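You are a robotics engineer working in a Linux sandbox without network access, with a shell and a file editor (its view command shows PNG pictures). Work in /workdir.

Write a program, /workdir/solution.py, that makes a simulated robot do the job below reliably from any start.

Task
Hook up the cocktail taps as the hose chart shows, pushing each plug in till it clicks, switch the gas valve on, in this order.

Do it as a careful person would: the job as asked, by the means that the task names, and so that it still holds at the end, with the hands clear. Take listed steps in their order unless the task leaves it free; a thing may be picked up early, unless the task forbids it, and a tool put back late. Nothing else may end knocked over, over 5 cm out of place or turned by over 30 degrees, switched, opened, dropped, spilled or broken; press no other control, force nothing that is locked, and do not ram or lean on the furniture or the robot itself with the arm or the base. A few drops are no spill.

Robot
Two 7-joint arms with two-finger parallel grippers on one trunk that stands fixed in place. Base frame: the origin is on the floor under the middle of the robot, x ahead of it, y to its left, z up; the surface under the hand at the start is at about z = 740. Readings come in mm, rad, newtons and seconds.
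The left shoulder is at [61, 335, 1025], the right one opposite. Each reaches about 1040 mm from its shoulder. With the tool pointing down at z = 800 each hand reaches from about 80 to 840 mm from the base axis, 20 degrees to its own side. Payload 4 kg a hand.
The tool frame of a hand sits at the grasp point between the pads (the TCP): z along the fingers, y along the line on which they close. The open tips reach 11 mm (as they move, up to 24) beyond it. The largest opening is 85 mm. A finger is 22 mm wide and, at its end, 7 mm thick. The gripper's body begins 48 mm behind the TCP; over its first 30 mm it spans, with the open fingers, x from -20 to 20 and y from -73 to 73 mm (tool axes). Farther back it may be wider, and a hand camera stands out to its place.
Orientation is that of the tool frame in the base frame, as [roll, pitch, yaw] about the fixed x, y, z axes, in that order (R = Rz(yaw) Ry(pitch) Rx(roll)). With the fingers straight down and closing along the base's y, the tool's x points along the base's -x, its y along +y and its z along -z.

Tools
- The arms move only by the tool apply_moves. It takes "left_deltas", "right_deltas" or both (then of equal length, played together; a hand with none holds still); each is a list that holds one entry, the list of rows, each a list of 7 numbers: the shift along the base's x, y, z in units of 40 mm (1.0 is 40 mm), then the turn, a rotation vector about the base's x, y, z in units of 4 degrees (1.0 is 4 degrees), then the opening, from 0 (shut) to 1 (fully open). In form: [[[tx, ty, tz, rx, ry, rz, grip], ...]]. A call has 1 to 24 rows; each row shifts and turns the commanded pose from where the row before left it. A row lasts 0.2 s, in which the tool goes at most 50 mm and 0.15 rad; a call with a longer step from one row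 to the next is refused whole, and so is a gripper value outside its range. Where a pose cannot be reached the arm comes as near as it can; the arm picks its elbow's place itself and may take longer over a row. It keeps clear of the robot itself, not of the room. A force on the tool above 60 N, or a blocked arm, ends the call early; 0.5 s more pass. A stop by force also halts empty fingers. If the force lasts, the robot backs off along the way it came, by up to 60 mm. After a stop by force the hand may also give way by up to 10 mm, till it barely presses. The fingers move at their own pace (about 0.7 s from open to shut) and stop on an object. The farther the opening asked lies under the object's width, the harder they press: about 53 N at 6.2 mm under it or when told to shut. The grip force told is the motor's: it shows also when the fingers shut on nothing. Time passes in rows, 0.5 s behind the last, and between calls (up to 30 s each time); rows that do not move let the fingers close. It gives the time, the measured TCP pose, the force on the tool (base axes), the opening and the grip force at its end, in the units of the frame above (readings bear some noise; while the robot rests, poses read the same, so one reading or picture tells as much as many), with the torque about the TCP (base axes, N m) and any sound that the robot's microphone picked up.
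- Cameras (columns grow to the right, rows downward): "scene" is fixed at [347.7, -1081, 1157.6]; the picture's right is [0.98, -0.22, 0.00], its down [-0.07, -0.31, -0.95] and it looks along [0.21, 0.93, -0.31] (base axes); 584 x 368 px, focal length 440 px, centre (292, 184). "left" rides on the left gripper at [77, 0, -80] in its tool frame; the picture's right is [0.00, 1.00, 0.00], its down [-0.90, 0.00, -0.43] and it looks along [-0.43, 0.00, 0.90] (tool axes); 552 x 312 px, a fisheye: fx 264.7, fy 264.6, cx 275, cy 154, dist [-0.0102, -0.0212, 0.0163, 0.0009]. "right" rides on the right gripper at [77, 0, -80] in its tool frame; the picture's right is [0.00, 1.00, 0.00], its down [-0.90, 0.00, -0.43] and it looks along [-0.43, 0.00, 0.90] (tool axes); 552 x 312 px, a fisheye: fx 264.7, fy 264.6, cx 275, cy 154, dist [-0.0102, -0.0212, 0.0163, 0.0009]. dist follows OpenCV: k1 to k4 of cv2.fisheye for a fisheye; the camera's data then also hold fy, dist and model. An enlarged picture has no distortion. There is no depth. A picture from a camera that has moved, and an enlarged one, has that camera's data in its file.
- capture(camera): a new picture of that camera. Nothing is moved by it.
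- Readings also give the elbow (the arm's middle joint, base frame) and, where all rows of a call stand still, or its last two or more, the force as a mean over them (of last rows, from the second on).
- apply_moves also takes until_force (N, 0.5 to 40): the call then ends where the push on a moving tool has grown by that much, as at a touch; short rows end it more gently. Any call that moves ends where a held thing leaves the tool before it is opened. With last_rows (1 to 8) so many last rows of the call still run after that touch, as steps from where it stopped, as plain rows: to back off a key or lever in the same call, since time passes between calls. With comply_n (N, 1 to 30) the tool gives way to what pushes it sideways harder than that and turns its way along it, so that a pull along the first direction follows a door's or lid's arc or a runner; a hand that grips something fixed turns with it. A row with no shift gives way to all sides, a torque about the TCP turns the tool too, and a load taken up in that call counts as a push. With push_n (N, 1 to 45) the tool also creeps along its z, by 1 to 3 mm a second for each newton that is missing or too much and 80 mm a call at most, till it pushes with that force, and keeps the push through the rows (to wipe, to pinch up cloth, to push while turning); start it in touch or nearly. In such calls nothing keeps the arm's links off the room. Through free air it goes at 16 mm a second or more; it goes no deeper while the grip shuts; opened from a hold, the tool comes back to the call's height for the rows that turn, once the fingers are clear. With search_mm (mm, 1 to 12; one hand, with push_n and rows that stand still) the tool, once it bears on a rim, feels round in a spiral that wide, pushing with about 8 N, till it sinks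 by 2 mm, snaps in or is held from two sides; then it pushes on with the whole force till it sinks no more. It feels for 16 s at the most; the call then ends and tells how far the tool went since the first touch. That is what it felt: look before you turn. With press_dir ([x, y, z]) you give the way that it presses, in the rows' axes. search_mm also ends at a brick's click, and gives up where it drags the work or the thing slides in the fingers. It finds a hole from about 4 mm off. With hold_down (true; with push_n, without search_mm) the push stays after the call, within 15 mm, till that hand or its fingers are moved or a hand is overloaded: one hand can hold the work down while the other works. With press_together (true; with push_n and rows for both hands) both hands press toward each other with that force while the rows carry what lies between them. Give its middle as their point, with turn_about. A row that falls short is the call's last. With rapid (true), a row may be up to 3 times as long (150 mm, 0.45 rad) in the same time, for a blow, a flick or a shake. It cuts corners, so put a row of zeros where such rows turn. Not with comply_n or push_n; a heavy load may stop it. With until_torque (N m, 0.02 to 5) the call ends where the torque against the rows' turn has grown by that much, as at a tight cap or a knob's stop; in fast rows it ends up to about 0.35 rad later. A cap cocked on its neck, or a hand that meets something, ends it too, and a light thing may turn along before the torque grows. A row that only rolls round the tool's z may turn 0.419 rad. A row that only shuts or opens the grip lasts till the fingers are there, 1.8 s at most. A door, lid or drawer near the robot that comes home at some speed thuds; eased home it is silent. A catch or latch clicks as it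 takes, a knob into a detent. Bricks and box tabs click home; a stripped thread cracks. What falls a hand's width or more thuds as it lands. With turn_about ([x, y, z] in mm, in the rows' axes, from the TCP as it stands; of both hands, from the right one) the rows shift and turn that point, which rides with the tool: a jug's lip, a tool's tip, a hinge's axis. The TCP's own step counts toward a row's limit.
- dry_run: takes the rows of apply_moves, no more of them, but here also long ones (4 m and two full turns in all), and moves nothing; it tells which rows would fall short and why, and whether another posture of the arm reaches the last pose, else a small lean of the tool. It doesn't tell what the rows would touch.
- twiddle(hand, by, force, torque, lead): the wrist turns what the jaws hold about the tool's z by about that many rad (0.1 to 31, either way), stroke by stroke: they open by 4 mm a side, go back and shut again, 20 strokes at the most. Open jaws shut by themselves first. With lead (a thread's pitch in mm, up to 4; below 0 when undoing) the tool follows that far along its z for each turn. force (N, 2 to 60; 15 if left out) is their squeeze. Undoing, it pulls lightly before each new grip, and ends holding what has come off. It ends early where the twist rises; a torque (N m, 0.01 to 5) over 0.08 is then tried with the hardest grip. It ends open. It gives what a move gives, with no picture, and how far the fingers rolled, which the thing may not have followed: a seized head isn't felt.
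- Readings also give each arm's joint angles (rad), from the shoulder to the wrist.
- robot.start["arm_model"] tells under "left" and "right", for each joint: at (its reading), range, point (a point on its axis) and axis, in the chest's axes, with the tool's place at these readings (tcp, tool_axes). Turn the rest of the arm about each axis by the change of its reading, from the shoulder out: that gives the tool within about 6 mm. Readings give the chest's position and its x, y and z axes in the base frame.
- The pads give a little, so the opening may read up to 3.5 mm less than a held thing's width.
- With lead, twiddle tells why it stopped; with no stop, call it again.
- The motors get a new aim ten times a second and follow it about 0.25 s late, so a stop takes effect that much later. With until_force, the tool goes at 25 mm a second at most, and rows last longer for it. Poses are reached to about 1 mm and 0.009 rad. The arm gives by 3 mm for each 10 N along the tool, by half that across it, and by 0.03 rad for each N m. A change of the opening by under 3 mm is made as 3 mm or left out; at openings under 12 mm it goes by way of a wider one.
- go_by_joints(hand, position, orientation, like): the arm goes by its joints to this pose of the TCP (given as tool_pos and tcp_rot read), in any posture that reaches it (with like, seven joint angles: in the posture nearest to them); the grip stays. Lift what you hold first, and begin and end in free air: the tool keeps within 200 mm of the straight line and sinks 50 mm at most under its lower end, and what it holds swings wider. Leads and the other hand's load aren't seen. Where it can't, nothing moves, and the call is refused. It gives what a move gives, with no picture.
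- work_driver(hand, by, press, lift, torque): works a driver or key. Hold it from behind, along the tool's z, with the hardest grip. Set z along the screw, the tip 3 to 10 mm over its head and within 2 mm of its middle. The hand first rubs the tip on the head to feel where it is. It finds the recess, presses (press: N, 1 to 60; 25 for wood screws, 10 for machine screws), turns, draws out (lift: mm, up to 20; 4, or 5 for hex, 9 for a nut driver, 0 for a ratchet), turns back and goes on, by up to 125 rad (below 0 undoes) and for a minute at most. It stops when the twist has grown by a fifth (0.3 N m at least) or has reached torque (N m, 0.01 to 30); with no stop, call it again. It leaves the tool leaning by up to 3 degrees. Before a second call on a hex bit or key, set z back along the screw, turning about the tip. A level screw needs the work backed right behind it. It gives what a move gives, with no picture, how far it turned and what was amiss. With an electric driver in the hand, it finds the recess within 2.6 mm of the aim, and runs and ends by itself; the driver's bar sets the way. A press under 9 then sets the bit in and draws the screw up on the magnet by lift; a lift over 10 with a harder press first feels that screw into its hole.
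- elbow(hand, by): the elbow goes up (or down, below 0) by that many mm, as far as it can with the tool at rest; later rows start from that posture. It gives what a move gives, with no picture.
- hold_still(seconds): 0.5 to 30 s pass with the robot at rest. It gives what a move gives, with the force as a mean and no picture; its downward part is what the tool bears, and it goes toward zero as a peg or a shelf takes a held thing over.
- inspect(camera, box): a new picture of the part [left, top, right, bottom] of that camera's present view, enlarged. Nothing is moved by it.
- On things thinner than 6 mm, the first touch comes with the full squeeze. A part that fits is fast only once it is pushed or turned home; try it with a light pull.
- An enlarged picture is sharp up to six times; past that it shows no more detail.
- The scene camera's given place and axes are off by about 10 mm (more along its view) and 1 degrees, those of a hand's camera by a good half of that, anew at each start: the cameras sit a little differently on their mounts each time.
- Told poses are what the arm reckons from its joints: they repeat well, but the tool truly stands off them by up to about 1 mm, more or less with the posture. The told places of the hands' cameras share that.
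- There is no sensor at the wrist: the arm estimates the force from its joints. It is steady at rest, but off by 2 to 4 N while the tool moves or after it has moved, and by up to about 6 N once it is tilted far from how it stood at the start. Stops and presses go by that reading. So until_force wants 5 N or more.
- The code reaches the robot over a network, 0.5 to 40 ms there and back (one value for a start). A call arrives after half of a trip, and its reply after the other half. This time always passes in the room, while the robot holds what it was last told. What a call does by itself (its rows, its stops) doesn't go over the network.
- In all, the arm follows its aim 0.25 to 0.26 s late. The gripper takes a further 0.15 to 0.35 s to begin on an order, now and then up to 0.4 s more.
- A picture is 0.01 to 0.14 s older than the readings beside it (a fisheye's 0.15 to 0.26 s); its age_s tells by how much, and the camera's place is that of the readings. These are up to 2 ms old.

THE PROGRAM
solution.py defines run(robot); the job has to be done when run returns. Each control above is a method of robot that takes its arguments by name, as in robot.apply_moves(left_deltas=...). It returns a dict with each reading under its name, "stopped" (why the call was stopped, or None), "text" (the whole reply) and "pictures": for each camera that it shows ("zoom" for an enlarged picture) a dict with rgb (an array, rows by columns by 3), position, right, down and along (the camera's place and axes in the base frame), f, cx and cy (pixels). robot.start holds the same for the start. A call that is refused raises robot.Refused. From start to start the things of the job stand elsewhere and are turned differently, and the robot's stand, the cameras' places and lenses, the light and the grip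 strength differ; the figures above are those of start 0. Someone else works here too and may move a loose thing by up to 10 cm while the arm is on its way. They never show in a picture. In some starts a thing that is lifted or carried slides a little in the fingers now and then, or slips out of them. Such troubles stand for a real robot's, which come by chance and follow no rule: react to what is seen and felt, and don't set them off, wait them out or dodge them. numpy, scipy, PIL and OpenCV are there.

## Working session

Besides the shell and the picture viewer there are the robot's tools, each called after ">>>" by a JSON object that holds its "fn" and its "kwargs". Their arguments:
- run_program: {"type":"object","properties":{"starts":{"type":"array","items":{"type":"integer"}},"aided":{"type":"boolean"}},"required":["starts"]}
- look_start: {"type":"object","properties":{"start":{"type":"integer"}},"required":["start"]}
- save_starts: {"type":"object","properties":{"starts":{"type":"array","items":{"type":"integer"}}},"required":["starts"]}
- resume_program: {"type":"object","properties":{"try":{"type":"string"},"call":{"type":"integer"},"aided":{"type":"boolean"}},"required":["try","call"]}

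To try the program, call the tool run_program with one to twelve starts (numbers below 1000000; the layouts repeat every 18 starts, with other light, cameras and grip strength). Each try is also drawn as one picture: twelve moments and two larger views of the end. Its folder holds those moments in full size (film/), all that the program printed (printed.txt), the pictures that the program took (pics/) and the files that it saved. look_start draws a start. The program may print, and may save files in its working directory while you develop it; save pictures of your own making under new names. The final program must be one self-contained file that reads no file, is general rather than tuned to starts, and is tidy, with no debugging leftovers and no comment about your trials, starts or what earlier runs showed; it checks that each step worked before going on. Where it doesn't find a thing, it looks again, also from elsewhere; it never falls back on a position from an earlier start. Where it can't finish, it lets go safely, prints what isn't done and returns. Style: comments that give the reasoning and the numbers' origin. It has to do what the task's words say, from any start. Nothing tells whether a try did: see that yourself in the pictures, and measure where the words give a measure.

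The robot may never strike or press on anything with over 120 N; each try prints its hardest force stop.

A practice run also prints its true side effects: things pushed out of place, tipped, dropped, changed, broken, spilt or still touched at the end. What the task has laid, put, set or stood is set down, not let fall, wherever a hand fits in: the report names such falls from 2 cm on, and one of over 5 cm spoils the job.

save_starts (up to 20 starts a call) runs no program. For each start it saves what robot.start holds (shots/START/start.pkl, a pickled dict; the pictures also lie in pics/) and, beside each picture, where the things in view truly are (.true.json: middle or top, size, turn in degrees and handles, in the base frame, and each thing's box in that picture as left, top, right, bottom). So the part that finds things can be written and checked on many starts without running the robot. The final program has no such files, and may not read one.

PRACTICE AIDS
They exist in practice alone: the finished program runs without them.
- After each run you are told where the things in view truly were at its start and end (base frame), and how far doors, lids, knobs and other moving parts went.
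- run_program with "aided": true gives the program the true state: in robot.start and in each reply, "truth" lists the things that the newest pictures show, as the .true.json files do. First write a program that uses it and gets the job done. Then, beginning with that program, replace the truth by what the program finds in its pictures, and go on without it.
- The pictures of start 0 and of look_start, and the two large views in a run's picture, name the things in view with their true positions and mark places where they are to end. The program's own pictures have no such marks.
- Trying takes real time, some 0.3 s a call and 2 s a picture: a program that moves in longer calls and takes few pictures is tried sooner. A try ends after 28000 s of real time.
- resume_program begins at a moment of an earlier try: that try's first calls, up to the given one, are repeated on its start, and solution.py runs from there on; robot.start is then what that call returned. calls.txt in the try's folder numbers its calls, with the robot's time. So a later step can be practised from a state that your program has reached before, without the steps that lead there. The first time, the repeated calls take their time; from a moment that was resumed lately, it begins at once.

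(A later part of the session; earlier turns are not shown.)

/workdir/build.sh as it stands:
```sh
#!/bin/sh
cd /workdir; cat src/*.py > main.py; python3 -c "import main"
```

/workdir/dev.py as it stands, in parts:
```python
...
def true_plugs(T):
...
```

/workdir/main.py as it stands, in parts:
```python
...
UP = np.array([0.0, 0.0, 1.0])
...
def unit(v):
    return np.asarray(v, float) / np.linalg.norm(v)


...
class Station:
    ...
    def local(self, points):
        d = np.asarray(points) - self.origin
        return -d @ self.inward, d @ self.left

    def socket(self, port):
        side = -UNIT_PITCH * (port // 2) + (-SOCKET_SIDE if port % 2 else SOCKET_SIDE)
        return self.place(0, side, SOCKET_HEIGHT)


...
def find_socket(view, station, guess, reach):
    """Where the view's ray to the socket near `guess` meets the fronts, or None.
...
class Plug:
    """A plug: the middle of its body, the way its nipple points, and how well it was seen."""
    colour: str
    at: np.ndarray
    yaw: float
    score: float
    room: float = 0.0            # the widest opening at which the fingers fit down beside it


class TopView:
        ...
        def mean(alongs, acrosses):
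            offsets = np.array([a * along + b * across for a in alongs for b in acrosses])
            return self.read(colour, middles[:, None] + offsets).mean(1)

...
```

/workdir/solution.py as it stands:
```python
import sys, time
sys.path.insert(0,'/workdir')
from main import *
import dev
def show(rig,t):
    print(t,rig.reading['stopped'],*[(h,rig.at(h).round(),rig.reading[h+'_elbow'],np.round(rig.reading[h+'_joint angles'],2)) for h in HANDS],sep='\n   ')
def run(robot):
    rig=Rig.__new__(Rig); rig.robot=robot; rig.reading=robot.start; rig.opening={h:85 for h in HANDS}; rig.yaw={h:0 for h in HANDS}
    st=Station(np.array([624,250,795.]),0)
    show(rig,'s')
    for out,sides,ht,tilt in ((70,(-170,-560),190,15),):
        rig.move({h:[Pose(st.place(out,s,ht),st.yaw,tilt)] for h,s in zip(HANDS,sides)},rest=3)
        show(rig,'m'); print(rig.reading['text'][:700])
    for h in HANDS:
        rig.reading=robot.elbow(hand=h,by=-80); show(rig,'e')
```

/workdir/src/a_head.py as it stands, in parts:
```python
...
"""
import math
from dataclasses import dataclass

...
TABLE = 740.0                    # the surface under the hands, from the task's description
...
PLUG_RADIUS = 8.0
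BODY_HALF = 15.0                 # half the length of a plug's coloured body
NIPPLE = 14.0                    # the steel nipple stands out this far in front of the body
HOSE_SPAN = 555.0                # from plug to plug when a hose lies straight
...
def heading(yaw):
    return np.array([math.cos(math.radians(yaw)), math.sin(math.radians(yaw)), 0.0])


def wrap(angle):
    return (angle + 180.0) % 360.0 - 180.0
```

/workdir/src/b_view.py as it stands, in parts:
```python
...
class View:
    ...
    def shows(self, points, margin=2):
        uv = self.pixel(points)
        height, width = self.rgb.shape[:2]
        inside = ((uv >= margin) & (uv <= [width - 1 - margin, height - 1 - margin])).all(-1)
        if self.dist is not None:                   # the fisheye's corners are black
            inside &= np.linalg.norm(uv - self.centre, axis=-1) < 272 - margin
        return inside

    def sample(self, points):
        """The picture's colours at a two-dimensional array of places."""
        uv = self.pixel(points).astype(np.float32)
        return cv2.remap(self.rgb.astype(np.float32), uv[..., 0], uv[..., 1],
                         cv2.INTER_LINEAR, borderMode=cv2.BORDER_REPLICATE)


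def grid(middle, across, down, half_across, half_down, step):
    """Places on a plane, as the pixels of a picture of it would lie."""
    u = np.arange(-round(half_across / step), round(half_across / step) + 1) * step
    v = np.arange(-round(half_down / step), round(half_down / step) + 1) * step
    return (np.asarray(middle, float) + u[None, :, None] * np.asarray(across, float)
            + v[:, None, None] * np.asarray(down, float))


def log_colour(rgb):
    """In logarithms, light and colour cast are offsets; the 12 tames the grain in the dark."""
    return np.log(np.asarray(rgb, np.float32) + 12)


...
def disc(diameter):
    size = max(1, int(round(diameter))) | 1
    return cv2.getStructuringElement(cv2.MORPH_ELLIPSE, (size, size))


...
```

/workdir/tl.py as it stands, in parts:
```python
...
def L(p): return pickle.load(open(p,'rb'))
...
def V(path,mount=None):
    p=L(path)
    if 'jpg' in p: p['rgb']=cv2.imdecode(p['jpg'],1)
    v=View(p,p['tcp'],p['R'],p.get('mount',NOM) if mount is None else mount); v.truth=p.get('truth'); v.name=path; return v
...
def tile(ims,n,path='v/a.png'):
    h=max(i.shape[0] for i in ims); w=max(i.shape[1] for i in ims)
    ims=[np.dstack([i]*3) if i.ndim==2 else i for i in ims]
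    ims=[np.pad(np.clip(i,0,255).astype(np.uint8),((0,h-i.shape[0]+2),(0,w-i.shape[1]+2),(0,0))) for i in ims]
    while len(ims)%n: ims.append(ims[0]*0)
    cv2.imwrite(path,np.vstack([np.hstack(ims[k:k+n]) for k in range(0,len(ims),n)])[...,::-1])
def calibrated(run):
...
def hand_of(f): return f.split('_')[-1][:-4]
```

View /workdir/v/a.png

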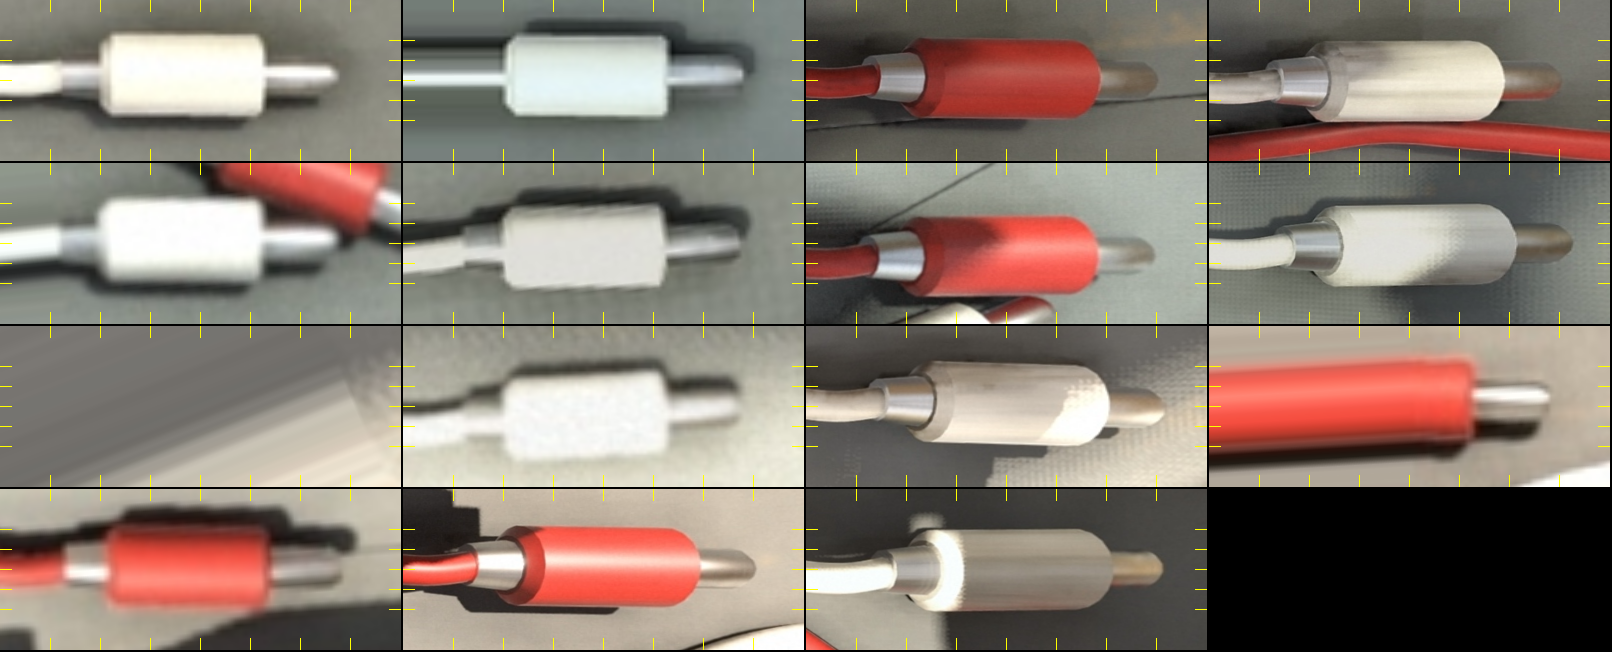

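```bash
cd /workdir && python3 - <<'E'
s=open('src/a_head.py').read()
s=s.replace("BODY_HALF = 15.0 ","BODY_HALF = 16.0 ").replace("NIPPLE = 14.0                    # the steel nipple stands out this far in front of the body","TIP = 31.0                       # from the middle of the body to the tip of the steel nipple")
open('src/a_head.py','w').write(s)
E
cat > src/e_plugs.py <<'E'
# ---------------------------------------------------------------------------- plugs

@dataclass(eq=False)
class Plug:
    """A plug: the middle of its body, the way its nipple points, and how well it was seen."""
    colour: str
    at: np.ndarray
    axis: np.ndarray
    score: float = 0.0

    @property
    def yaw(self):
        return math.degrees(math.atan2(self.axis[1], self.axis[0]))

    @property
    def pitch(self):
        return math.degrees(math.asin(self.axis[2]))


def standing_out(logs, colour):
    """The measure in which a plug of this colour exceeds whatever lies round it."""
    return logs[..., 0] - logs[..., 1] if colour == "red" else logs[..., 1]


def firmness(contrast):
    """From 0 to 1 for an edge: a faint one in the sun must count nearly as a strong one."""
    contrast = np.maximum(contrast, 0)
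    return contrast / (contrast + 0.12)


def plug_edges(slant):
    """A plug's edges as they are seen on the plane through its axis.

    `slant` is the cotangent of the angle between axis and line of sight; it bows the
    rims. Gives rows of (along, across, outward along, outward across), three to an edge,
    and for each edge its weight and whether the coloured body lies on its inner side.
    """
    def flank(first, last, radius, side):
        return [(a, side * radius, 0, side) for a in np.linspace(first, last, 3)]

    def rim(along, radius, acrosses, bow, outward):
        return [(along + bow * math.sqrt(radius ** 2 - b ** 2), b, outward, 0) for b in acrosses]

    ahead, behind, middle = max(slant, 0), min(slant, 0), (-1.8, 0, 1.8)
    edges = [(rim(TIP, 2.0, (-1, 0, 1), abs(slant), 1), 1.0, False),
             (rim(BODY_HALF, 7.8 if slant > 0 else 3.6, middle, slant, 1), 0.7, False),
             (rim(-BODY_HALF, 4.7 if slant > 0 else 6.5, middle, slant, -1), 0.7, False),
             (rim(-24.0, 4.0, middle, slant, -1), 0.7, False)]
    for side in (-1, 1):
        edges += [(flank(a, a + 6.5, PLUG_RADIUS, side), 1.0, True) for a in (-12.5, -3.0, 7.0)]
        edges += [(rim(BODY_HALF, 7.8, side * np.array([4.8, 5.6, 6.4]), abs(slant), 1), 1.5, True),
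                  (rim(-15.3, 7.3, side * np.array([5.4, 5.9, 6.4]), -abs(slant), -1), 1.0, True),
                  (flank(min(18 + 7 * ahead, 26), 28, 3.6, side), 0.7, False),
                  (flank(-27 + 3 * behind, -31 + 3 * behind, 3.7, side), 0.5, True)]
    rows, weights, coloured = zip(*edges)
    return np.array(rows, float), np.array(weights), np.array(coloured)


def fit_plug(view, guess, spread):
    """Lay the plug's edges on those of the picture, starting from a guess.

    `spread` tells how far off the guess may be: along, across and up in mm, then yaw and
    pitch in degrees; 0 keeps a value. The score is near 0.7 for a plug and under 0.4 else.
    """
    spread = np.array(spread, float)
    left = heading(guess.yaw + 90)
    frame = np.array([guess.axis, left, np.cross(guess.axis, left)])
    line = guess.at - view.position
    rows, weights, coloured = plug_edges(line @ guess.axis / np.linalg.norm(np.cross(line, guess.axis)))
    pixel = np.linalg.norm(line) / view.focal[0]
    logs = log_colour(view.rgb)

    def place(changes):
        axes = guess.axis + np.tan(np.radians(changes[:, 3:])) @ frame[1:]
        return guess.at + changes[:, :3] @ frame, axes / np.linalg.norm(axes, axis=1, keepdims=True)

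    def scores(changes, image, width):
        middles, axes = place(changes)
        sides = np.cross(axes, middles - view.position)
        sides /= np.linalg.norm(sides, axis=1, keepdims=True)
        flat = np.stack([rows[..., :2] + way * width * rows[..., 2:] for way in (-1, 1)]).reshape(-1, 2)
        points = middles[:, None] + flat[:, :1] * axes[:, None] + flat[:, 1:] * sides[:, None]
        inner, outer = view.sample(points, image).reshape(len(changes), 2, -1, 3, 3).swapaxes(0, 1)
        step = inner - outer
        each = np.where(coloured[:, None], firmness(standing_out(step, guess.colour)),
                        firmness(np.abs(step).max(-1))).mean(-1)
        # A geometric mean, so that a few strong edges can't make up for missing ones.
        return np.exp(np.log(each + 0.15) @ weights / weights.sum()) - 0.15

    free = spread > 0
    moves = np.zeros((3 ** free.sum(), 5))
    moves[:, free] = list(itertools.product((0, -1, 1), repeat=free.sum()))
    change = np.zeros(5)
    for width in np.maximum((2.0, 1.2, 0.7, 0.7), 1.3 * pixel):      # from blunt to sharp
        image = cv2.GaussianBlur(logs, (0, 0), 0.45 * width / pixel)
        for size in (0.6 * width, 0.25 * width):
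            for _ in range(12):
                tried = change + moves * size * [1, 1, 1, 2.5, 2.5]
                found = scores(tried, image, width)
                best = (found - 0.01 * ((tried[:, free] / spread[free]) ** 2).sum(1)).argmax()
                change, score = tried[best], found[best]
                if best == 0:
                    break
    middles, axes = place(change[None])
    return Plug(guess.colour, middles[0], axes[0], score)


class TopView:
    """A view cast on the plane of the lying plugs' axes, one pixel to the millimetre."""
    RIM = 24                     # the filters below read so far beside a pixel

    def __init__(self, view, middle, half_length, half_depth, station):
        self.view = view
        self.axes = np.array([-station.left, -station.inward])
        self.places = grid([middle[0], middle[1], TABLE + PLUG_RADIUS], *self.axes,
                           half_length, half_depth, 1.0)
        self.seen = view.shows(self.places) & (station.local(self.places)[0] > 4)
        self.logs = cv2.GaussianBlur(log_colour(view.sample(self.places)), (0, 0), 0.9)

    def _reader(self, colour, stride):
        """Gives a function that reads the picture at one offset from all pixels."""
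        padded = np.pad(standing_out(self.logs, colour), self.RIM, mode="edge")
        height, width = self.seen.shape

        def read(yaw, along, across):
            offset = along * heading(yaw) + across * heading(yaw + 90)
            u, v = np.rint(self.axes @ offset).astype(int) + self.RIM
            return padded[v:v + height:stride, u:u + width:stride]
        return read

    def plugs(self, colour, most):
        """Plugs of this colour, the best seen first: oblongs of a body's size are
        sought in all places and directions, and the `most` best are then fitted."""
        read, yaws, oblong = self._reader(colour, 2), np.arange(0.0, 180.0, 7.5), []
        for yaw in yaws:
            total = 0
            for i, j in itertools.product((-1, 1), repeat=2):
                flank = sum(read(yaw, a * i, 5.5 * j) - read(yaw, a * i, 10.5 * j) for a in (3, 11)) / 2
                corner = read(yaw, 11 * i, 5.5 * j) - read(yaw, 21 * i, 6.5 * j)
                total = total + np.log(firmness(flank) + 0.1) + np.log(firmness(corner) + 0.1)
            oblong.append(np.exp(total / 8) - 0.1)
        whole = cv2.erode(self.seen.astype(np.uint8), disc(17), borderValue=0)[::2, ::2]
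        best, yaw_at = np.max(oblong, 0) * whole, yaws[np.argmax(oblong, 0)]
        places, found = self.places[::2, ::2], []
        for _ in range(most):
            at = np.unravel_index(best.argmax(), best.shape)
            if best[at] < 0.2:
                break
            best[np.linalg.norm(places - places[at], axis=-1) < 13] = 0
            fits = [fit_plug(self.view, Plug(colour, places[at], way * heading(yaw_at[at])),
                             (4, 3, 0, 8, 0)) for way in (-1, 1)]
            found.append(max(fits, key=lambda plug: plug.score))
        return distinct(found)


def distinct(plugs):
    """Of plugs that lie in one another's place, keep the best seen."""
    kept = []
    for plug in sorted(plugs, key=lambda plug: -plug.score):
        if all(abs((plug.at - k.at) @ k.axis) > 28 or np.linalg.norm(np.cross(plug.at - k.at, k.axis)) > 11
               for k in kept):
            kept.append(plug)
    return kept


E
python3 - <<'E'
s=open('/workdir/src/b_view.py').read()
s=s.replace('''    def sample(self, points):
        """The picture's colours at a two-dimensional array of places."""
        uv = self.pixel(points).astype(np.float32)
        return cv2.remap(self.rgb.astype(np.float32), uv[..., 0], uv[..., 1],
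                         cv2.INTER_LINEAR, borderMode=cv2.BORDER_REPLICATE)''','''    def sample(self, points, image=None):
        """The picture's colours, or those of a filtered copy, at a 2-d array of places."""
        uv = self.pixel(points).astype(np.float32)
        image = self.rgb.astype(np.float32) if image is None else image
        return cv2.remap(image, uv[..., 0], uv[..., 1], cv2.INTER_LINEAR,
                         borderMode=cv2.BORDER_REPLICATE)''')
open('/workdir/src/b_view.py','w').write(s)
s=open('/workdir/src/a_head.py').read()
s=s.replace("import math\n","import itertools\nimport math\n")
open('/workdir/src/a_head.py','w').write(s)
E
./build.sh && cat > /tmp/a.py <<'E'
from tl import *
good=[];bad=[];ims=[]
for s in (0,3,4,5,9,10,12,16):
    T,st,m=calibrated(f'runs/008_start{s}'); P=true_plugs(T)
    for f,side in zip(sorted(glob.glob(f'runs/008_start{s}/v*survey*')),(80,-240,-460,-780)):
        v=V(f,m[hand_of(f)]); t=time.time()
        tv=TopView(v,st.place(185,side,0),190,185,st); found=tv.plugs('red',6)+tv.plugs('white',10); t=time.time()-t
        inside=[p for p in P if abs(st.local(p['c'])[1]-side)<165 and v.shows(p['c'],45)]
        for p in found:
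            q=min((q for q in P if q['colour']==p.colour),key=lambda q:np.linalg.norm(q['c']-p.at)); e=(p.at+3.4*p.axis-q['c'])[:2]; d=np.linalg.norm(e)
            ey=wrap(p.yaw-q['yaw']) if q['yaw'] else 0
            im=cv2.putText(v.sample(grid(p.at,p.axis,heading(p.yaw+90),50,25,.5)).astype(np.uint8),f'{s} {p.colour[0]} {p.score:.2f} {d:.0f} {ey:.0f}',(2,12),0,.45,(255,255,0))
            if d<12:
                if any(i is q for i in inside): 
                    good.append((p.score,d,abs(ey)))
                    if p.score<.5 or abs(ey)>6: ims.append(im)
                inside=[i for i in inside if i is not q]
            else:
                bad.append(p.score)
                if p.score>.4: ims.append(im)
        if inside: print(s,f[-20:-15],f'{t:.1f}','MISS',*[(p['colour'],p['c']) for p in inside])
good=np.array(good); print(t,len(good),np.sort(good[:,0]).round(2)[:20],np.percentile(good,[50,90,100],axis=0).round(2),np.sort(bad)[::-1][:20].round(2))
tile(ims,6)
E
./py /tmp/a.py
```

```text
0.5779509544372559 71 [0.64 0.67 0.68 0.69 0.69 0.72 0.72 0.73 0.75 0.75 0.75 0.76 0.76 0.76 0.76 0.76 0.76 0.77 0.77 0.77] [[0.79 1.31 1.22]
 [0.84 2.12 3.43]
 [0.88 4.2  5.07]] [0.79 0.76 0.66 0.65 0.63 0.61 0.61 0.6  0.59 0.58 0.58 0.58 0.56 0.53 0.53 0.52 0.51 0.51 0.5  0.5 ]
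```

View /workdir/v/a.png

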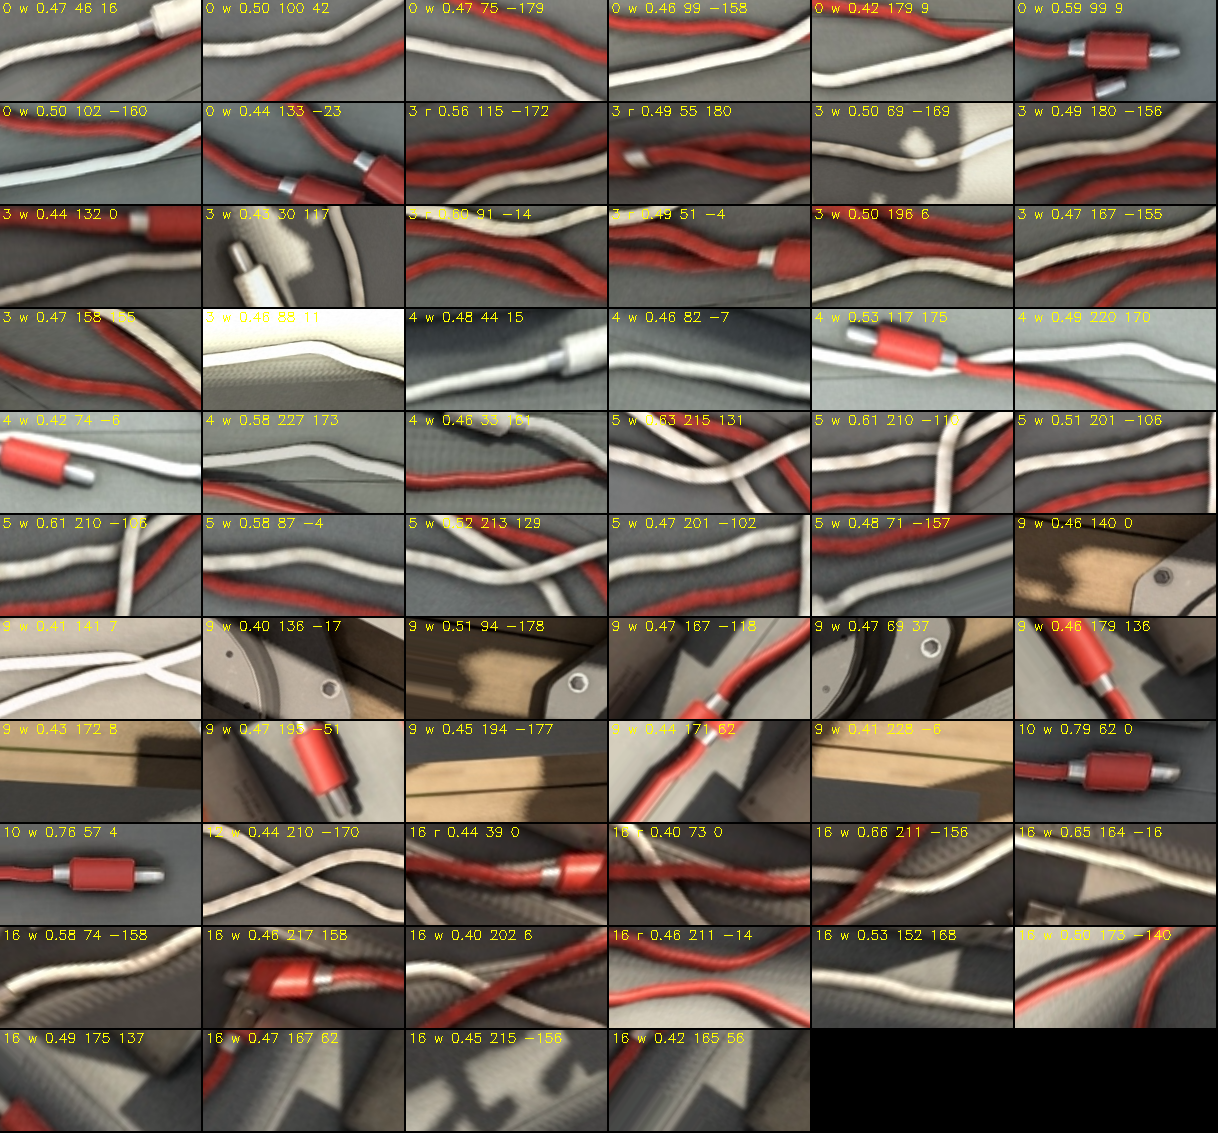

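```bash
cd /workdir && python3 - <<'E'
s=open('/workdir/src/e_plugs.py').read()
s=s.replace('''    middles, axes = place(change[None])
    return Plug(guess.colour, middles[0], axes[0], score)
''','''    middles, axes = place(change[None])
    plug = Plug(guess.colour, middles[0], axes[0])
    plug.score = score * evenness(view, plug, image)
    return plug


def evenness(view, plug, logs):
    """Near 1 if the body is of the plug's colour right across, as crossing hoses are not."""
    side = unit(np.cross(plug.axis, plug.at - view.position))
    body = view.sample(grid(plug.at, plug.axis, side, 10, 5, 2.5), logs)
    if (np.median(standing_out(body, "red")) > 0.45) != (plug.colour == "red"):
        return 0.0
    body = standing_out(body, plug.colour)
    around = standing_out(view.sample(grid(plug.at, plug.axis, side, 40, 24, 4.0), logs), plug.colour)
    contrast = np.median(body) - np.median(around)
    plug.feat=(np.median(np.ptp(body, axis=0)),contrast,np.median(body)-np.percentile(around,90),np.median(body))
    return 1.0
''')
open('/workdir/src/e_plugs.py','w').write(s)
E
./build.sh && cat > /tmp/a.py <<'E'
from tl import *
good=[];bad=[];ims=[]
for s in (0,3,4,5,9,10,12,16):
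    T,st,m=calibrated(f'runs/008_start{s}'); P=true_plugs(T)
    for f,side in zip(sorted(glob.glob(f'runs/008_start{s}/v*survey*')),(80,-240,-460,-780)):
        v=V(f,m[hand_of(f)]); t=time.time()
        tv=TopView(v,st.place(185,side,0),190,185,st); found=tv.plugs('red',6)+tv.plugs('white',10); t=time.time()-t
        for p in found:
            q=min((q for q in P if q['colour']==p.colour),key=lambda q:np.linalg.norm(q['c']-p.at)); e=(p.at+3.4*p.axis-q['c'])[:2]; d=np.linalg.norm(e)
            if p.score>.4: (good if d<12 else bad).append((p.colour=='red',p.score,*p.feat,s))
good=np.array(good);bad=np.array(bad)
for c in (0,1):
    g=good[good[:,0]==c]; b=bad[bad[:,0]==c]
    print(np.percentile(g,[0,5,50,95,100],axis=0).round(2)); print(g[np.argsort(g[:,3])[:5]].round(2));print(g[np.argsort(-g[:,2])[:3]].round(2)); print(b[np.argsort(-b[:,1])][:22].round(2))
E
./py /tmp/a.py
```

```text
[[ 0.    0.41  0.    0.07 -0.2   5.1   0.  ]
 [ 0.    0.56  0.    0.2  -0.    5.23  0.  ]
 [ 0.    0.81  0.11  0.64  0.04  5.54  5.  ]
 [ 0.    0.86  0.31  0.83  0.2   5.59 16.  ]
 [ 0.    0.88  0.59  1.08  0.33  5.59 16.  ]]
[[ 0.    0.54  0.    0.07 -0.    5.59  5.  ]
 [ 0.    0.55  0.    0.08 -0.    5.59  5.  ]
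 [ 0.    0.64  0.02  0.13  0.01  5.56  5.  ]
 [ 0.    0.78  0.    0.25  0.01  5.59 16.  ]
 [ 0.    0.76  0.01  0.27  0.01  5.58 16.  ]]
[[ 0.    0.79  0.59  1.08  0.33  5.51 16.  ]
 [ 0.    0.83  0.45  0.7   0.25  5.39  4.  ]
 [ 0.    0.83  0.33  0.73  0.16  5.54  0.  ]]
[[ 0.    0.66  1.11  0.43 -0.2   4.69 16.  ]
 [ 0.    0.65  0.43  0.72 -0.    5.19 16.  ]
 [ 0.    0.63  1.45  0.34 -0.4   5.05  5.  ]
 [ 0.    0.61  0.98  0.05 -0.72  4.69  5.  ]
 [ 0.    0.61  1.05 -0.02 -0.7   4.65  5.  ]
 [ 0.    0.58  1.35  0.27 -0.33  4.7  16.  ]
 [ 0.    0.58  0.88 -0.04 -0.55  4.7   5.  ]
 [ 0.    0.58  0.52  0.02 -0.18  4.99  4.  ]
 [ 0.    0.53  0.37  0.71 -0.03  5.17 16.  ]
 [ 0.    0.52  1.31  0.42 -0.25  5.13  5.  ]
 [ 0.    0.51  1.05 -0.01 -0.62  4.65  5.  ]
 [ 0.    0.51  0.09  0.99  0.    5.13  9.  ]
 [ 0.    0.5   0.91 -0.04 -0.48  4.77  0.  ]
 [ 0.    0.5   1.21 -0.11 -0.47  4.7   0.  ]
 [ 0.    0.5   0.59  0.61 -0.21  5.25  3.  ]
 [ 0.    0.5   0.19  0.21 -0.3   5.05 16.  ]
 [ 0.    0.49  0.14  0.68  0.09  5.12 16.  ]
 [ 0.    0.49  1.26  0.22 -0.4   4.53  3.  ]
 [ 0.    0.49  0.41  0.02 -0.17  5.26  4.  ]
 [ 0.    0.48  0.91 -0.01 -0.53  4.56  5.  ]
 [ 0.    0.48  0.99  0.01 -0.63  4.71  4.  ]
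 [ 0.    0.47  1.3  -0.3  -0.87  4.52  0.  ]]
[[ 1.    0.57  0.08  0.56 -0.04  0.66  0.  ]
 [ 1.    0.65  0.09  0.68  0.02  0.73  0.  ]
 [ 1.    0.78  0.17  0.86  0.17  0.88  9.  ]
 [ 1.    0.8   0.66  0.93  0.28  0.97 16.  ]
 [ 1.    0.81  0.77  0.94  0.3   0.98 16.  ]]
[[ 1.    0.75  0.77  0.56  0.07  0.66 16.  ]
 [ 1.    0.69  0.4   0.66  0.07  0.72  9.  ]
 [ 1.    0.73  0.32  0.69  0.11  0.75  9.  ]
 [ 1.    0.76  0.37  0.7   0.09  0.73  9.  ]
 [ 1.    0.76  0.41  0.74  0.11  0.77  9.  ]]
[[ 1.    0.75  0.77  0.56  0.07  0.66 16.  ]
 [ 1.    0.58  0.69  0.8  -0.04  0.9  16.  ]
 [ 1.    0.68  0.65  0.74  0.07  0.88 16.  ]]
[[ 1.    0.6   0.6   0.68 -0.11  0.72  3.  ]
 [ 1.    0.56  0.67  0.57 -0.18  0.64  3.  ]
 [ 1.    0.49  0.42  0.81 -0.02  0.83  3.  ]
 [ 1.    0.49  0.24  0.82  0.02  0.87  3.  ]
 [ 1.    0.46  0.7   0.58 -0.14  0.64 16.  ]
 [ 1.    0.44  0.72  0.57 -0.07  0.69 16.  ]
 [ 1.    0.4   0.7   0.54 -0.01  0.65 16.  ]]
```

```bash
cd /workdir && python3 - <<'E'
s=open('/workdir/src/e_plugs.py').read()
a=s.index("    plug.score = score * evenness"); b=s.index("class TopView")
s=s[:a]+'''    plug.score = score - blemish(view, plug, image)
    return plug


def blemish(view, plug, logs):
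    """What to take off a score if the body is patchy or dull, as where two hoses cross."""
    side = unit(np.cross(plug.axis, plug.at - view.position))
    body = view.sample(grid(plug.at, plug.axis, side, 10, 5, 2.5), logs)
    if (np.median(standing_out(body, "red")) > 0.45) != (plug.colour == "red"):
        return 1.0
    around = view.sample(grid(plug.at, plug.axis, side, 40, 24, 4.0), logs)
    body, around = standing_out(body, plug.colour), standing_out(around, plug.colour)
    patchy = np.median(np.ptp(body, axis=0)) - 0.2
    dull = np.percentile(around, 90) - np.median(body)
    return 0.15 * max(patchy, 0) + 0.3 * max(dull, 0)


'''+s[b:]
open('/workdir/src/e_plugs.py','w').write(s)
E
./build.sh && cat >> tl.py <<'E'
def overlay(v,p,crop=None):
    im=v.rgb.copy(); line=p.at-v.position
    rows,_,_=plug_edges(line@p.axis/np.linalg.norm(np.cross(line,p.axis))); side=unit(np.cross(p.axis,line))
    r=rows.reshape(-1,4)
    for u in v.pixel(p.at+r[:,:1]*p.axis+r[:,1:2]*side): cv2.circle(im,tuple(np.rint(u).astype(int)),1,(0,255,0),-1)
    return im
E
cat > /tmp/a.py <<'E'
from tl import *
rng=np.random.default_rng(0); R=[]
for s in (0,3,4,5,9,10,12,16):
    T,st,m=calibrated(f'runs/008_start{s}'); P=true_plugs(T)
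    for f in sorted(glob.glob(f'runs/008_start{s}/v*hover*')):
        v=V(f,m[hand_of(f)]); q=min(P,key=lambda p:np.linalg.norm(v.tcp+v.tool_axes[:,2]*63-p['c']))
        if q['yaw'] is None or np.linalg.norm(v.tcp+v.tool_axes[:,2]*63-q['c'])>20: continue
        t=time.time(); tv=TopView(v,q['c'],60,60,st); fs=tv.plugs(q['colour'],3); p=min(fs,key=lambda p:np.linalg.norm(p.at-q['c']))
        p2=fit_plug(v,p,(4,3,3,8,5)); ax=heading(q['yaw'])
        e=lambda p:[(p.at+3.4*p.axis-q['c'])@a for a in (ax,heading(q['yaw']+90),UP)]+[wrap(p.yaw-q['yaw']),p.pitch,p.score]
        R.append(e(p)+e(p2)); print(s,q['colour'][0],np.round(R[-1],1)[:5],np.round(R[-1][6:11],1),round(p.score,2),round(p2.score,2),[round(x.score,2) for x in fs if x is not p],round(time.time()-t,1))
print(np.mean(R,0).round(2),np.std(R,0).round(2))
E
./py /tmp/a.py; ./py -c "
from tl import *
p=L('runs/006_start3/held0.pkl'); print(p.keys())"; cat t6.py | head -60
```

```text
0 r [ 0.9 -0.2  0.  -0.1  0. ] [ 1.4 -0.2 -1.1  0.2  1.5] 0.66 0.68 [] 0.3
0 r [ 2.7 -0.7  0.  -1.6  0. ] [ 3.4 -0.7 -0.8 -1.5  0.9] 0.73 0.74 [np.float64(0.6)] 0.2
0 w [ 1.   0.4  0.  -0.9  0. ] [ 1.5  0.4 -0.6 -0.7  0.3] 0.67 0.68 [np.float64(0.16), np.float64(0.0)] 0.2
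0 w [ 0.2  0.3  0.  -0.4  0. ] [ 0.9  0.2 -0.8 -0.6  0.2] 0.7 0.72 [np.float64(0.27), np.float64(0.23)] 0.4
0 w [ 2.7 -0.4  0.  -3.9  0. ] [ 3.4 -0.3 -0.8 -4.   0. ] 0.68 0.69 [np.float64(0.06)] 0.3
3 r [ 2.2  0.1  0.  -1.1  0. ] [ 2.4  0.1 -0.3 -1.1  0.5] 0.71 0.71 [] 0.3
3 w [ 1.1  0.   0.  -1.7  0. ] [ 1.8  0.  -0.8 -1.7 -0.3] 0.67 0.68 [np.float64(0.21)] 0.3
3 w [ 3.2  0.4  0.  -0.4  0. ] [ 3.7  0.6 -0.6 -0.4 -0.3] 0.62 0.63 [np.float64(0.31)] 0.3
4 r [-0.1  2.3  0.  -1.6  0. ] [ 1.   2.4 -1.3 -1.9  1. ] 0.67 0.69 [] 0.3
4 w [-0.   1.9  0.  -1.6  0. ] [ 0.5  1.9 -0.8 -1.8 -0. ] 0.67 0.68 [np.float64(0.29)] 0.4
4 w [ 3.2  0.2  0.  -2.8  0. ] [ 4.6  0.1 -1.9 -2.8  0.4] 0.66 0.69 [np.float64(0.03)] 0.3
5 w [ 1.7 -0.3  1.   0.5  0. ] [ 1.5 -0.5  1.1 -0.1 -1.8] 0.61 0.63 [np.float64(0.3)] 0.2
5 w [ 0.2 -0.8  0.  -3.4  0. ] [ 0.6 -0.8 -0.1 -3.4 -1.1] 0.66 0.68 [np.float64(0.2), np.float64(0.11)] 0.2
9 r [ 0.7 -0.7  0.  -0.8  0. ] [ 1.7 -0.7 -1.3 -0.7  1. ] 0.58 0.6 [] 0.2
9 w [ 1.1 -0.5  0.   0.3  0. ] [ 2.1 -0.5 -1.1 -1.8  0.6] 0.63 0.65 [np.float64(0.29), np.float64(-0.15)] 0.2
9 w [ 3.1 -0.   0.  -0.5  0. ] [ 3.7  0.1 -1.2 -0.6 -1. ] 0.63 0.69 [np.float64(0.18)] 0.2
9 w [ 0.6 -0.2  0.   0.4  0. ] [ 1.6 -0.2 -1.   0.5  0. ] 0.63 0.65 [np.float64(0.28), np.float64(0.23)] 0.4
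9 w [2.3 0.3 0.  1.2 0. ] [ 3.4  0.2 -1.2  1.2 -0.3] 0.6 0.62 [np.float64(0.31)] 0.3
10 r [ 0.8  0.6  0.  -1.6  0. ] [ 2.5  0.5 -1.9 -0.9 -0.4] 0.67 0.71 [] 0.2
16 w [-0.4 -0.1  0.  -1.1  0. ] [ 0.5 -0.1 -1.2 -1.3  0.2] 0.65 0.68 [np.float64(0.29), np.float64(0.15)] 0.2
[ 1.35  0.13  0.05 -1.05  0.    0.65  2.12  0.13 -0.89 -1.16  0.07  0.67] [1.16 0.76 0.22 1.26 0.   0.04 1.2  0.78 0.63 1.23 0.78 0.04]
dict_keys(['position', 'right', 'down', 'along', 'f', 'cx', 'cy', 'age_s', 'rgb', 'tcp', 'R', 'valve'])
from lib0 import *
np.set_printoptions(suppress=True,linewidth=150)
for run in ('005_start3','004_start0'):
  for h in('left','right'):
    for k in (0,2,3,4,6,7):
        c=L(f'runs/{run}/{h}{k}.pkl'); R=c['R']
        print(run,h,k,(c['position']-c['tcp']-R@[77,0,-80]).round(2),(R.T@(c['position']-c['tcp'])).round(2),(R.T@c['along']).round(4),(R.T@c['right']).round(4))
```

```bash
cd /workdir && cat runs/006_start3/solution.py | head -70; cat runs/006_start3/printed.txt | cut -c1-250 | head -30
```

```text
import sys, os, time
sys.path.insert(0,'/workdir')
from lib0 import *
def run(robot):
    b=Bot(robot); T=robot.start['truth']
    vx,vy,_=[t for t in T if t['name']=='gas valve'][0]['pivot']
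    def shot(h,name,box=None):
        b.keep(robot.hold_still(seconds=0.5))
        if box is None: p=robot.capture(camera=h)['pictures'][h]
        else: p=robot.inspect(camera=h,box=box)['pictures']['zoom']
        p=dict(p); p['tcp']=b.pos(h); p['R']=b.rot(h); p['valve']=(vx,vy)
        b.save(name,p)
    def say(m,rep,h='left'):
        print(m,rep['time_s'],rep[h+'_tool_pos'],'F',rep[h+'_ft_force'],'gap',rep[h+'_finger_gap'],rep[h+'_grip_force'],rep['stopped'],[l for l in rep['text'].split('\n') if not l.startswith(('left','right','chest','time_s'))], round(time.time()-t0,1))
    t0=time.time(); h='left'
    b.go('right',[vx-280,vy-680,1000],DOWN)
    for g in (0.0,0.19,0.4):
        b.go(h,[vx-150,vy+190,800],DOWN,grip=g)
        rep=b.go(h,[vx-150,vy+190,745],step=4,until_force=6); say(f'touch {g}',rep)
        rep=b.keep(robot.hold_still(seconds=0.5)); say('  still',rep)
    b.go(h,[vx-150,vy+190,850],DOWN)
    c=np.array([479.,337,748]); yaw=92; TILT=15
    a=Rz(yaw)@[1,0,0]; c=c-a*4
    R=Rz(yaw)@Ry(-TILT)@DOWN
    p=c-R[:,2]*14.5
    b.go(h,p-R[:,2]*50,R,grip=0.42); shot(h,'pre',[175,90,375,290])
    rep=b.go(h,p,R,step=10); say('down',rep)
    rep=b.go(h,b.pos(h),grip=0); say('shut',rep); shot(h,'held0',[205,130,345,270])
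    rep=b.go(h,p+[0,0,60],R,step=15); say('lift',rep)
    R=Ry(-TILT)@DOWN; S=np.array([vx-35.6,vy+30,794])
    p=S-[15+2+15+12,0,0]-R[:,2]*14.5
    rep=b.go(h,p-[40,0,0],R,step=25); say('carry',rep); shot(h,'held1',[205,130,345,270]); shot(h,'held1w')
    rep=b.go(h,p,R,step=15); say('near',rep); shot(h,'held2',[205,130,345,270])
    rep=b.go(h,p+[20,0,0],R,step=2,until_force=6); say('touch',rep); shot(h,'held3',[205,130,345,270])
    rep=b.play(h,[[0,0,0,0,0,0,0]]*8,push_n=40,search_mm=5,press_dir=[1,0,0]); say('search',rep); shot(h,'held4',[205,130,345,270])
    rep=b.go(h,b.pos(h)-[3,0,0],step=1); say('back',rep)
    rep=b.go(h,b.pos(h),grip=0.4); say('open',rep)
    rep=b.go(h,b.pos(h)+[-20,0,80],step=15); say('up',rep); shot(h,'after',[175,60,375,260]); shot(h,'afterw')
STOP stopped in row 12 (left hand): the force on the tool changed by as much as was asked; the commanded pose now lies on the row's line, as far along as the tool got
touch 0.0 7.1 [506.3, 429.2, 763.4] F [0.3, -1.1, 1.5] gap 0.0 44.2 stopped in row 12 (left hand): the force on the tool changed by as much as was asked; the commanded pose now lies on the row's line, as far along as the tool got ["stopped in row 12 
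  still 8.1 [506.2, 429.4, 763.4] F [0.3, -1.0, 0.6] gap 0.0 44.5 None [] 16.2
STOP stopped in row 11 (left hand): the force on the tool changed by as much as was asked; the commanded pose now lies on the row's line, as far along as the tool got
touch 0.19 12.1 [505.3, 430.5, 763.5] F [-0.2, 0.6, 3.0] gap 15.9 0.1 stopped in row 11 (left hand): the force on the tool changed by as much as was asked; the commanded pose now lies on the row's line, as far along as the tool got ["stopped in row 1
  still 13.1 [505.4, 430.6, 763.5] F [-0.1, 0.7, 2.3] gap 15.9 0.0 None [] 23.8
STOP stopped in row 12 (left hand): the force on the tool changed by as much as was asked; the commanded pose now lies on the row's line, as far along as the tool got
touch 0.4 17.1 [506.1, 429.1, 762.6] F [1.9, -0.4, 1.3] gap 33.9 0.0 stopped in row 12 (left hand): the force on the tool changed by as much as was asked; the commanded pose now lies on the row's line, as far along as the tool got ["stopped in row 12
  still 18.1 [506.3, 429.1, 762.6] F [2.1, -0.6, 0.7] gap 33.9 0.2 None [] 32.2
down 25.9 [479.2, 328.6, 764.4] F [0.3, -1.7, 5.3] gap 33.9 0.1 None [] 46.8
shut 27.4 [478.5, 328.7, 765.7] F [-0.9, -1.3, 7.9] gap 15.9 55.2 None [] 50.7
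lift 29.8 [479.5, 329.3, 819.4] F [1.2, 1.0, -0.1] gap 15.9 55.5 None [] 61.1
carry 33.1 [532.7, 271.0, 807.8] F [0.9, 0.4, 0.1] gap 15.3 55.5 None [] 77.4
near 36.4 [572.9, 269.9, 807.8] F [0.1, -0.6, -0.4] gap 15.3 55.6 None [] 91.7
STOP stopped in row 9 (left hand): the force on the tool changed by as much as was asked; the commanded pose now lies on the row's line, as far along as the tool got
touch 39.8 [585.1, 269.6, 807.5] F [-0.2, 0.0, 0.4] gap 15.3 55.4 stopped in row 9 (left hand): the force on the tool changed by as much as was asked; the commanded pose now lies on the row's line, as far along as the tool got ["stopped in row 9 (lef
STOP stopped in row 8 (left hand): it sank and bears again, or is held from two sides; the commanded pose is now the measured one
search 51.0 [606.1, 268.7, 814.9] F [0.2, 1.2, 0.3] gap 14.7 55.7 stopped in row 8 (left hand): it sank and bears again, or is held from two sides; the commanded pose is now the measured one ['the left tool went since the first touch: [20.9, -0.6, 7.
back 53.1 [606.0, 268.7, 814.8] F [5.1, 0.2, -1.0] gap 14.7 56.3 None [] 161.0
open 54.7 [606.0, 268.6, 814.9] F [0.9, 0.8, 0.8] gap 34.5 0.1 None [] 164.9
up 56.4 [583.4, 269.3, 894.7] F [1.2, -0.2, -0.5] gap 34.5 0.0 None [] 167.6
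```

```bash
cd /workdir && cat > /tmp/a.py <<'E'
from tl import *
ims=[]
p0=L('runs/006_start3/held0.pkl'); R=p0['R']
told=(R.T@(np.array(p0['position'])-p0['tcp']),Rotation.from_matrix(R.T@np.array([p0[k] for k in('right','down','along')]).T).as_matrix())
print(told[0]); T,st,m=calibrated('runs/008_start3'); print(m['left'][0])
for k in range(5):
    v=V(f'runs/006_start3/held{k}.pkl',m['left'])
    ax=v.tool_axes@np.array([-np.cos(np.radians(15)),0,np.sin(np.radians(15))])
    if abs(ax[2])>.2: ax=v.tool_axes@np.array([-np.cos(np.radians(15)),0,-np.sin(np.radians(15))])
    g=Plug('red',v.tcp+v.tool_axes@[0,0,16.],ax)
    t=time.time(); p=fit_plug(v,g,(5,1.5,4,2,8))
    s=find_socket(v,st,st.socket(0),8)
    print(k,((p.at-v.tcp)@v.tool_axes).round(1),round(p.yaw,1),round(p.pitch,1),round(p.score,2),'tip-socket',(p.at+TIP*p.axis-st.socket(0)).round(1),None if s is None else (s-st.socket(0)).round(1),round(time.time()-t,2))
    ims.append(overlay(v,p))
tile(ims,3)
E
./py /tmp/a.py
```

```text
[ 76.72306865  -0.6601979  -79.40859447]
[ 78.24570118  -1.62831627 -87.7097963 ]
0 [-2.1  0.1 17.3] 91.4 -1.0 0.51 tip-socket [-142.9   96.2  -46. ] None 0.12
1 [-2.2 -0.2 20. ] -0.3 0.1 0.64 tip-socket [-49.8   0.9  -5.9] None 0.12
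2 [-2.  -0.4 19.7] -1.1 -0.1 0.64 tip-socket [-9.8 -1.2 -6. ] [ 0.  -0.8  0.8] 0.12
3 [-1.3 -0.4 18.9] -0.8 -0.1 0.68 tip-socket [ 1.7 -1.3 -5.6] [ 0.  -0.5  1. ] 0.12
4 [ 0.7 -0.5 17.5] -0.3 -7.4 0.65 tip-socket [16.9 -1.1 -1.6] [ 0. -5.  1.] 0.11
```

View /workdir/v/a.png

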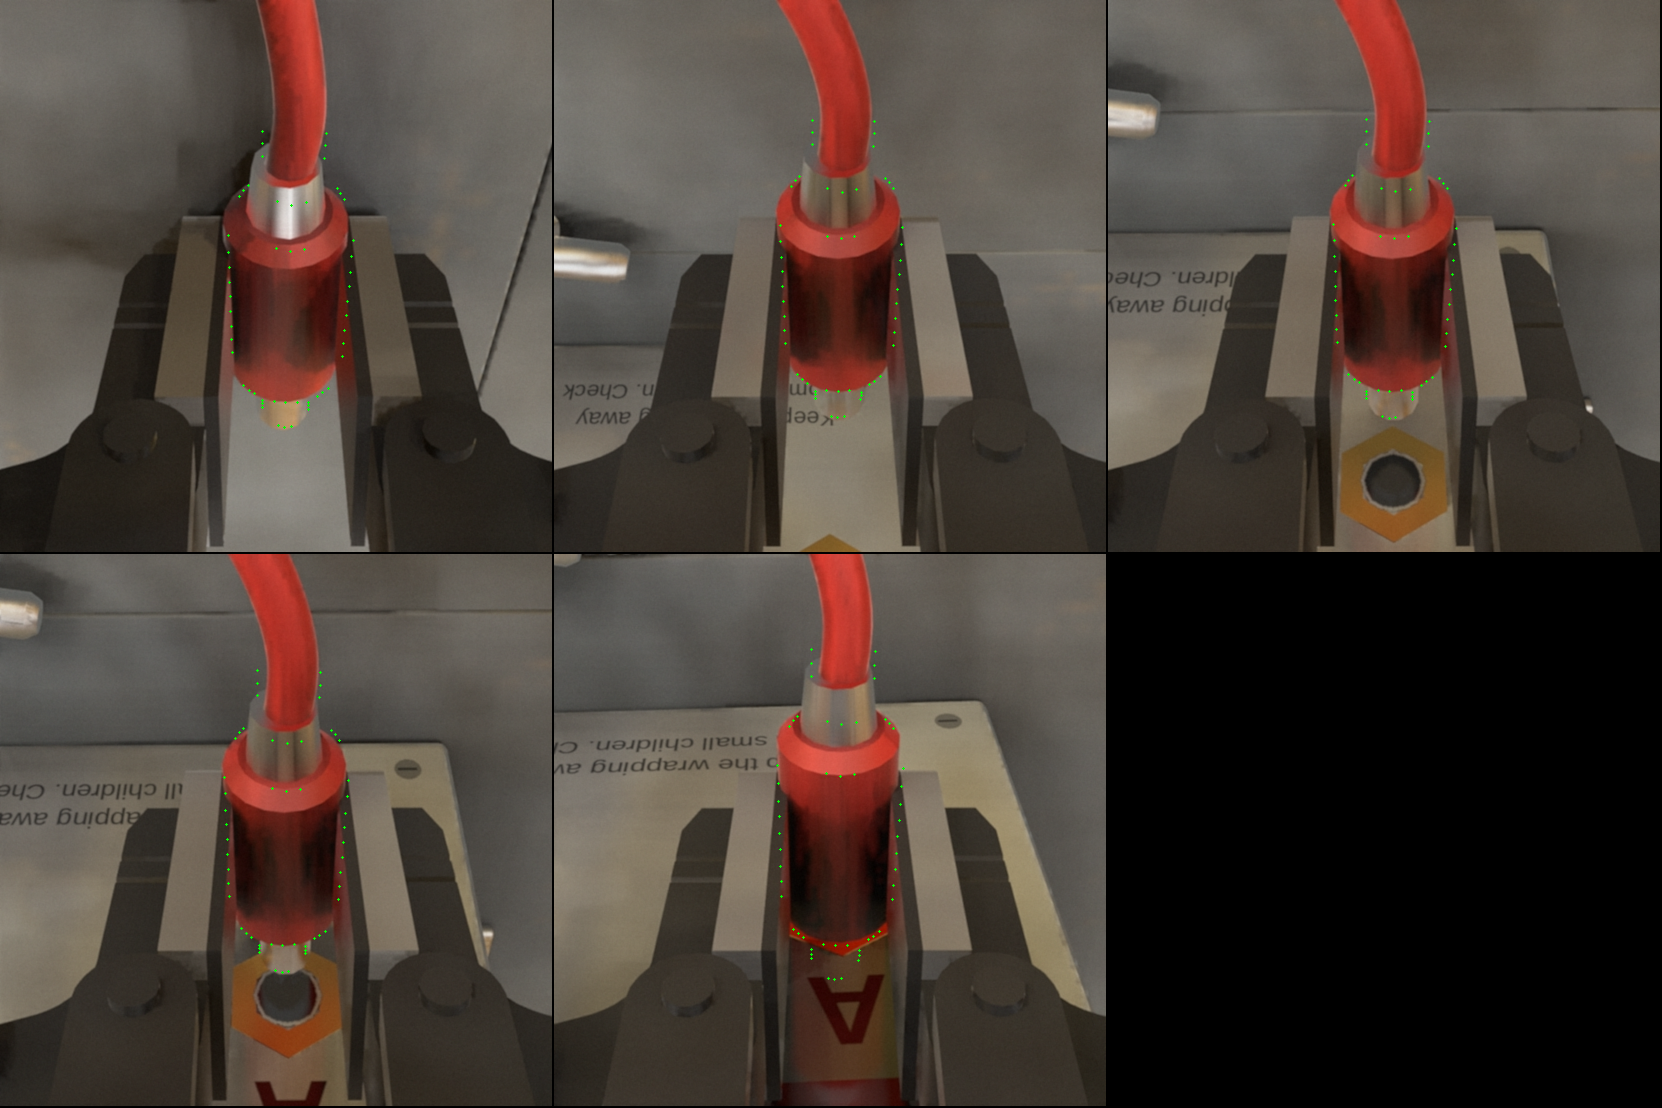

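```bash
cd /workdir && cat > /tmp/a.py <<'E'
from tl import *
A={}
for s in (0,3,4,5,9,10,12,16):
    T,st,m=calibrated(f'runs/008_start{s}'); P=true_plugs(T)
    for f in sorted(glob.glob(f'runs/008_start{s}/v*hover*'))+sorted(glob.glob(f'runs/008_start{s}/v*survey*')):
        v=V(f,m[hand_of(f)])
        for q in P:
            if q['yaw'] is None or not v.shows(q['c'],70) or q['c'][2]>748.5: continue
            ax=heading(q['yaw']); line=q['c']-v.position; k=line@ax/np.linalg.norm(np.cross(line,ax))
            kind='hover' if 'hover' in f and np.linalg.norm(v.tcp+v.tool_axes[:,2]*63-q['c'])<10 else 'top' if 'survey' in f and abs(k)<.12 else None
            if not kind: continue
            p=fit_plug(v,Plug(q['colour'],q['c']-2.5*ax,ax),(4,3,0,8,0))
            if p.score<.58: continue
            line=p.at-v.position; k=line@p.axis/np.linalg.norm(np.cross(line,p.axis))
            im=v.sample(grid(p.at,p.axis,unit(np.cross(p.axis,line)),40,12,.1))
            A.setdefault((kind,q['colour']),[]).append((im,k,(p.at-q['c'])@ax))
ims=[]
for key,l in sorted(A.items()):
    print(key,len(l),np.mean([x[1] for x in l]).round(3),np.std([x[1] for x in l]).round(3),np.mean([x[2] for x in l]).round(2))
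    im=np.mean([x[0] for x in l],0).astype(np.uint8); k=np.mean([x[1] for x in l])
    for a,b,_,_ in plug_edges(k)[0].reshape(-1,4): cv2.circle(im,(int(400+a*10),int(120+b*10)),1,(0,255,0),-1)
    for a in range(-35,36,5): im[:8+8*(a%10==0),400+a*10]=[255,255,0]
    ims.append(im)
tile(ims,2)
E
./py /tmp/a.py
```

```text
('hover', 'red') 6 0.77 0.033 -2.14
('hover', 'white') 14 0.771 0.043 -1.9
('top', 'red') 1 -0.089 0.0 -4.4
('top', 'white') 7 0.005 0.085 -3.64
```

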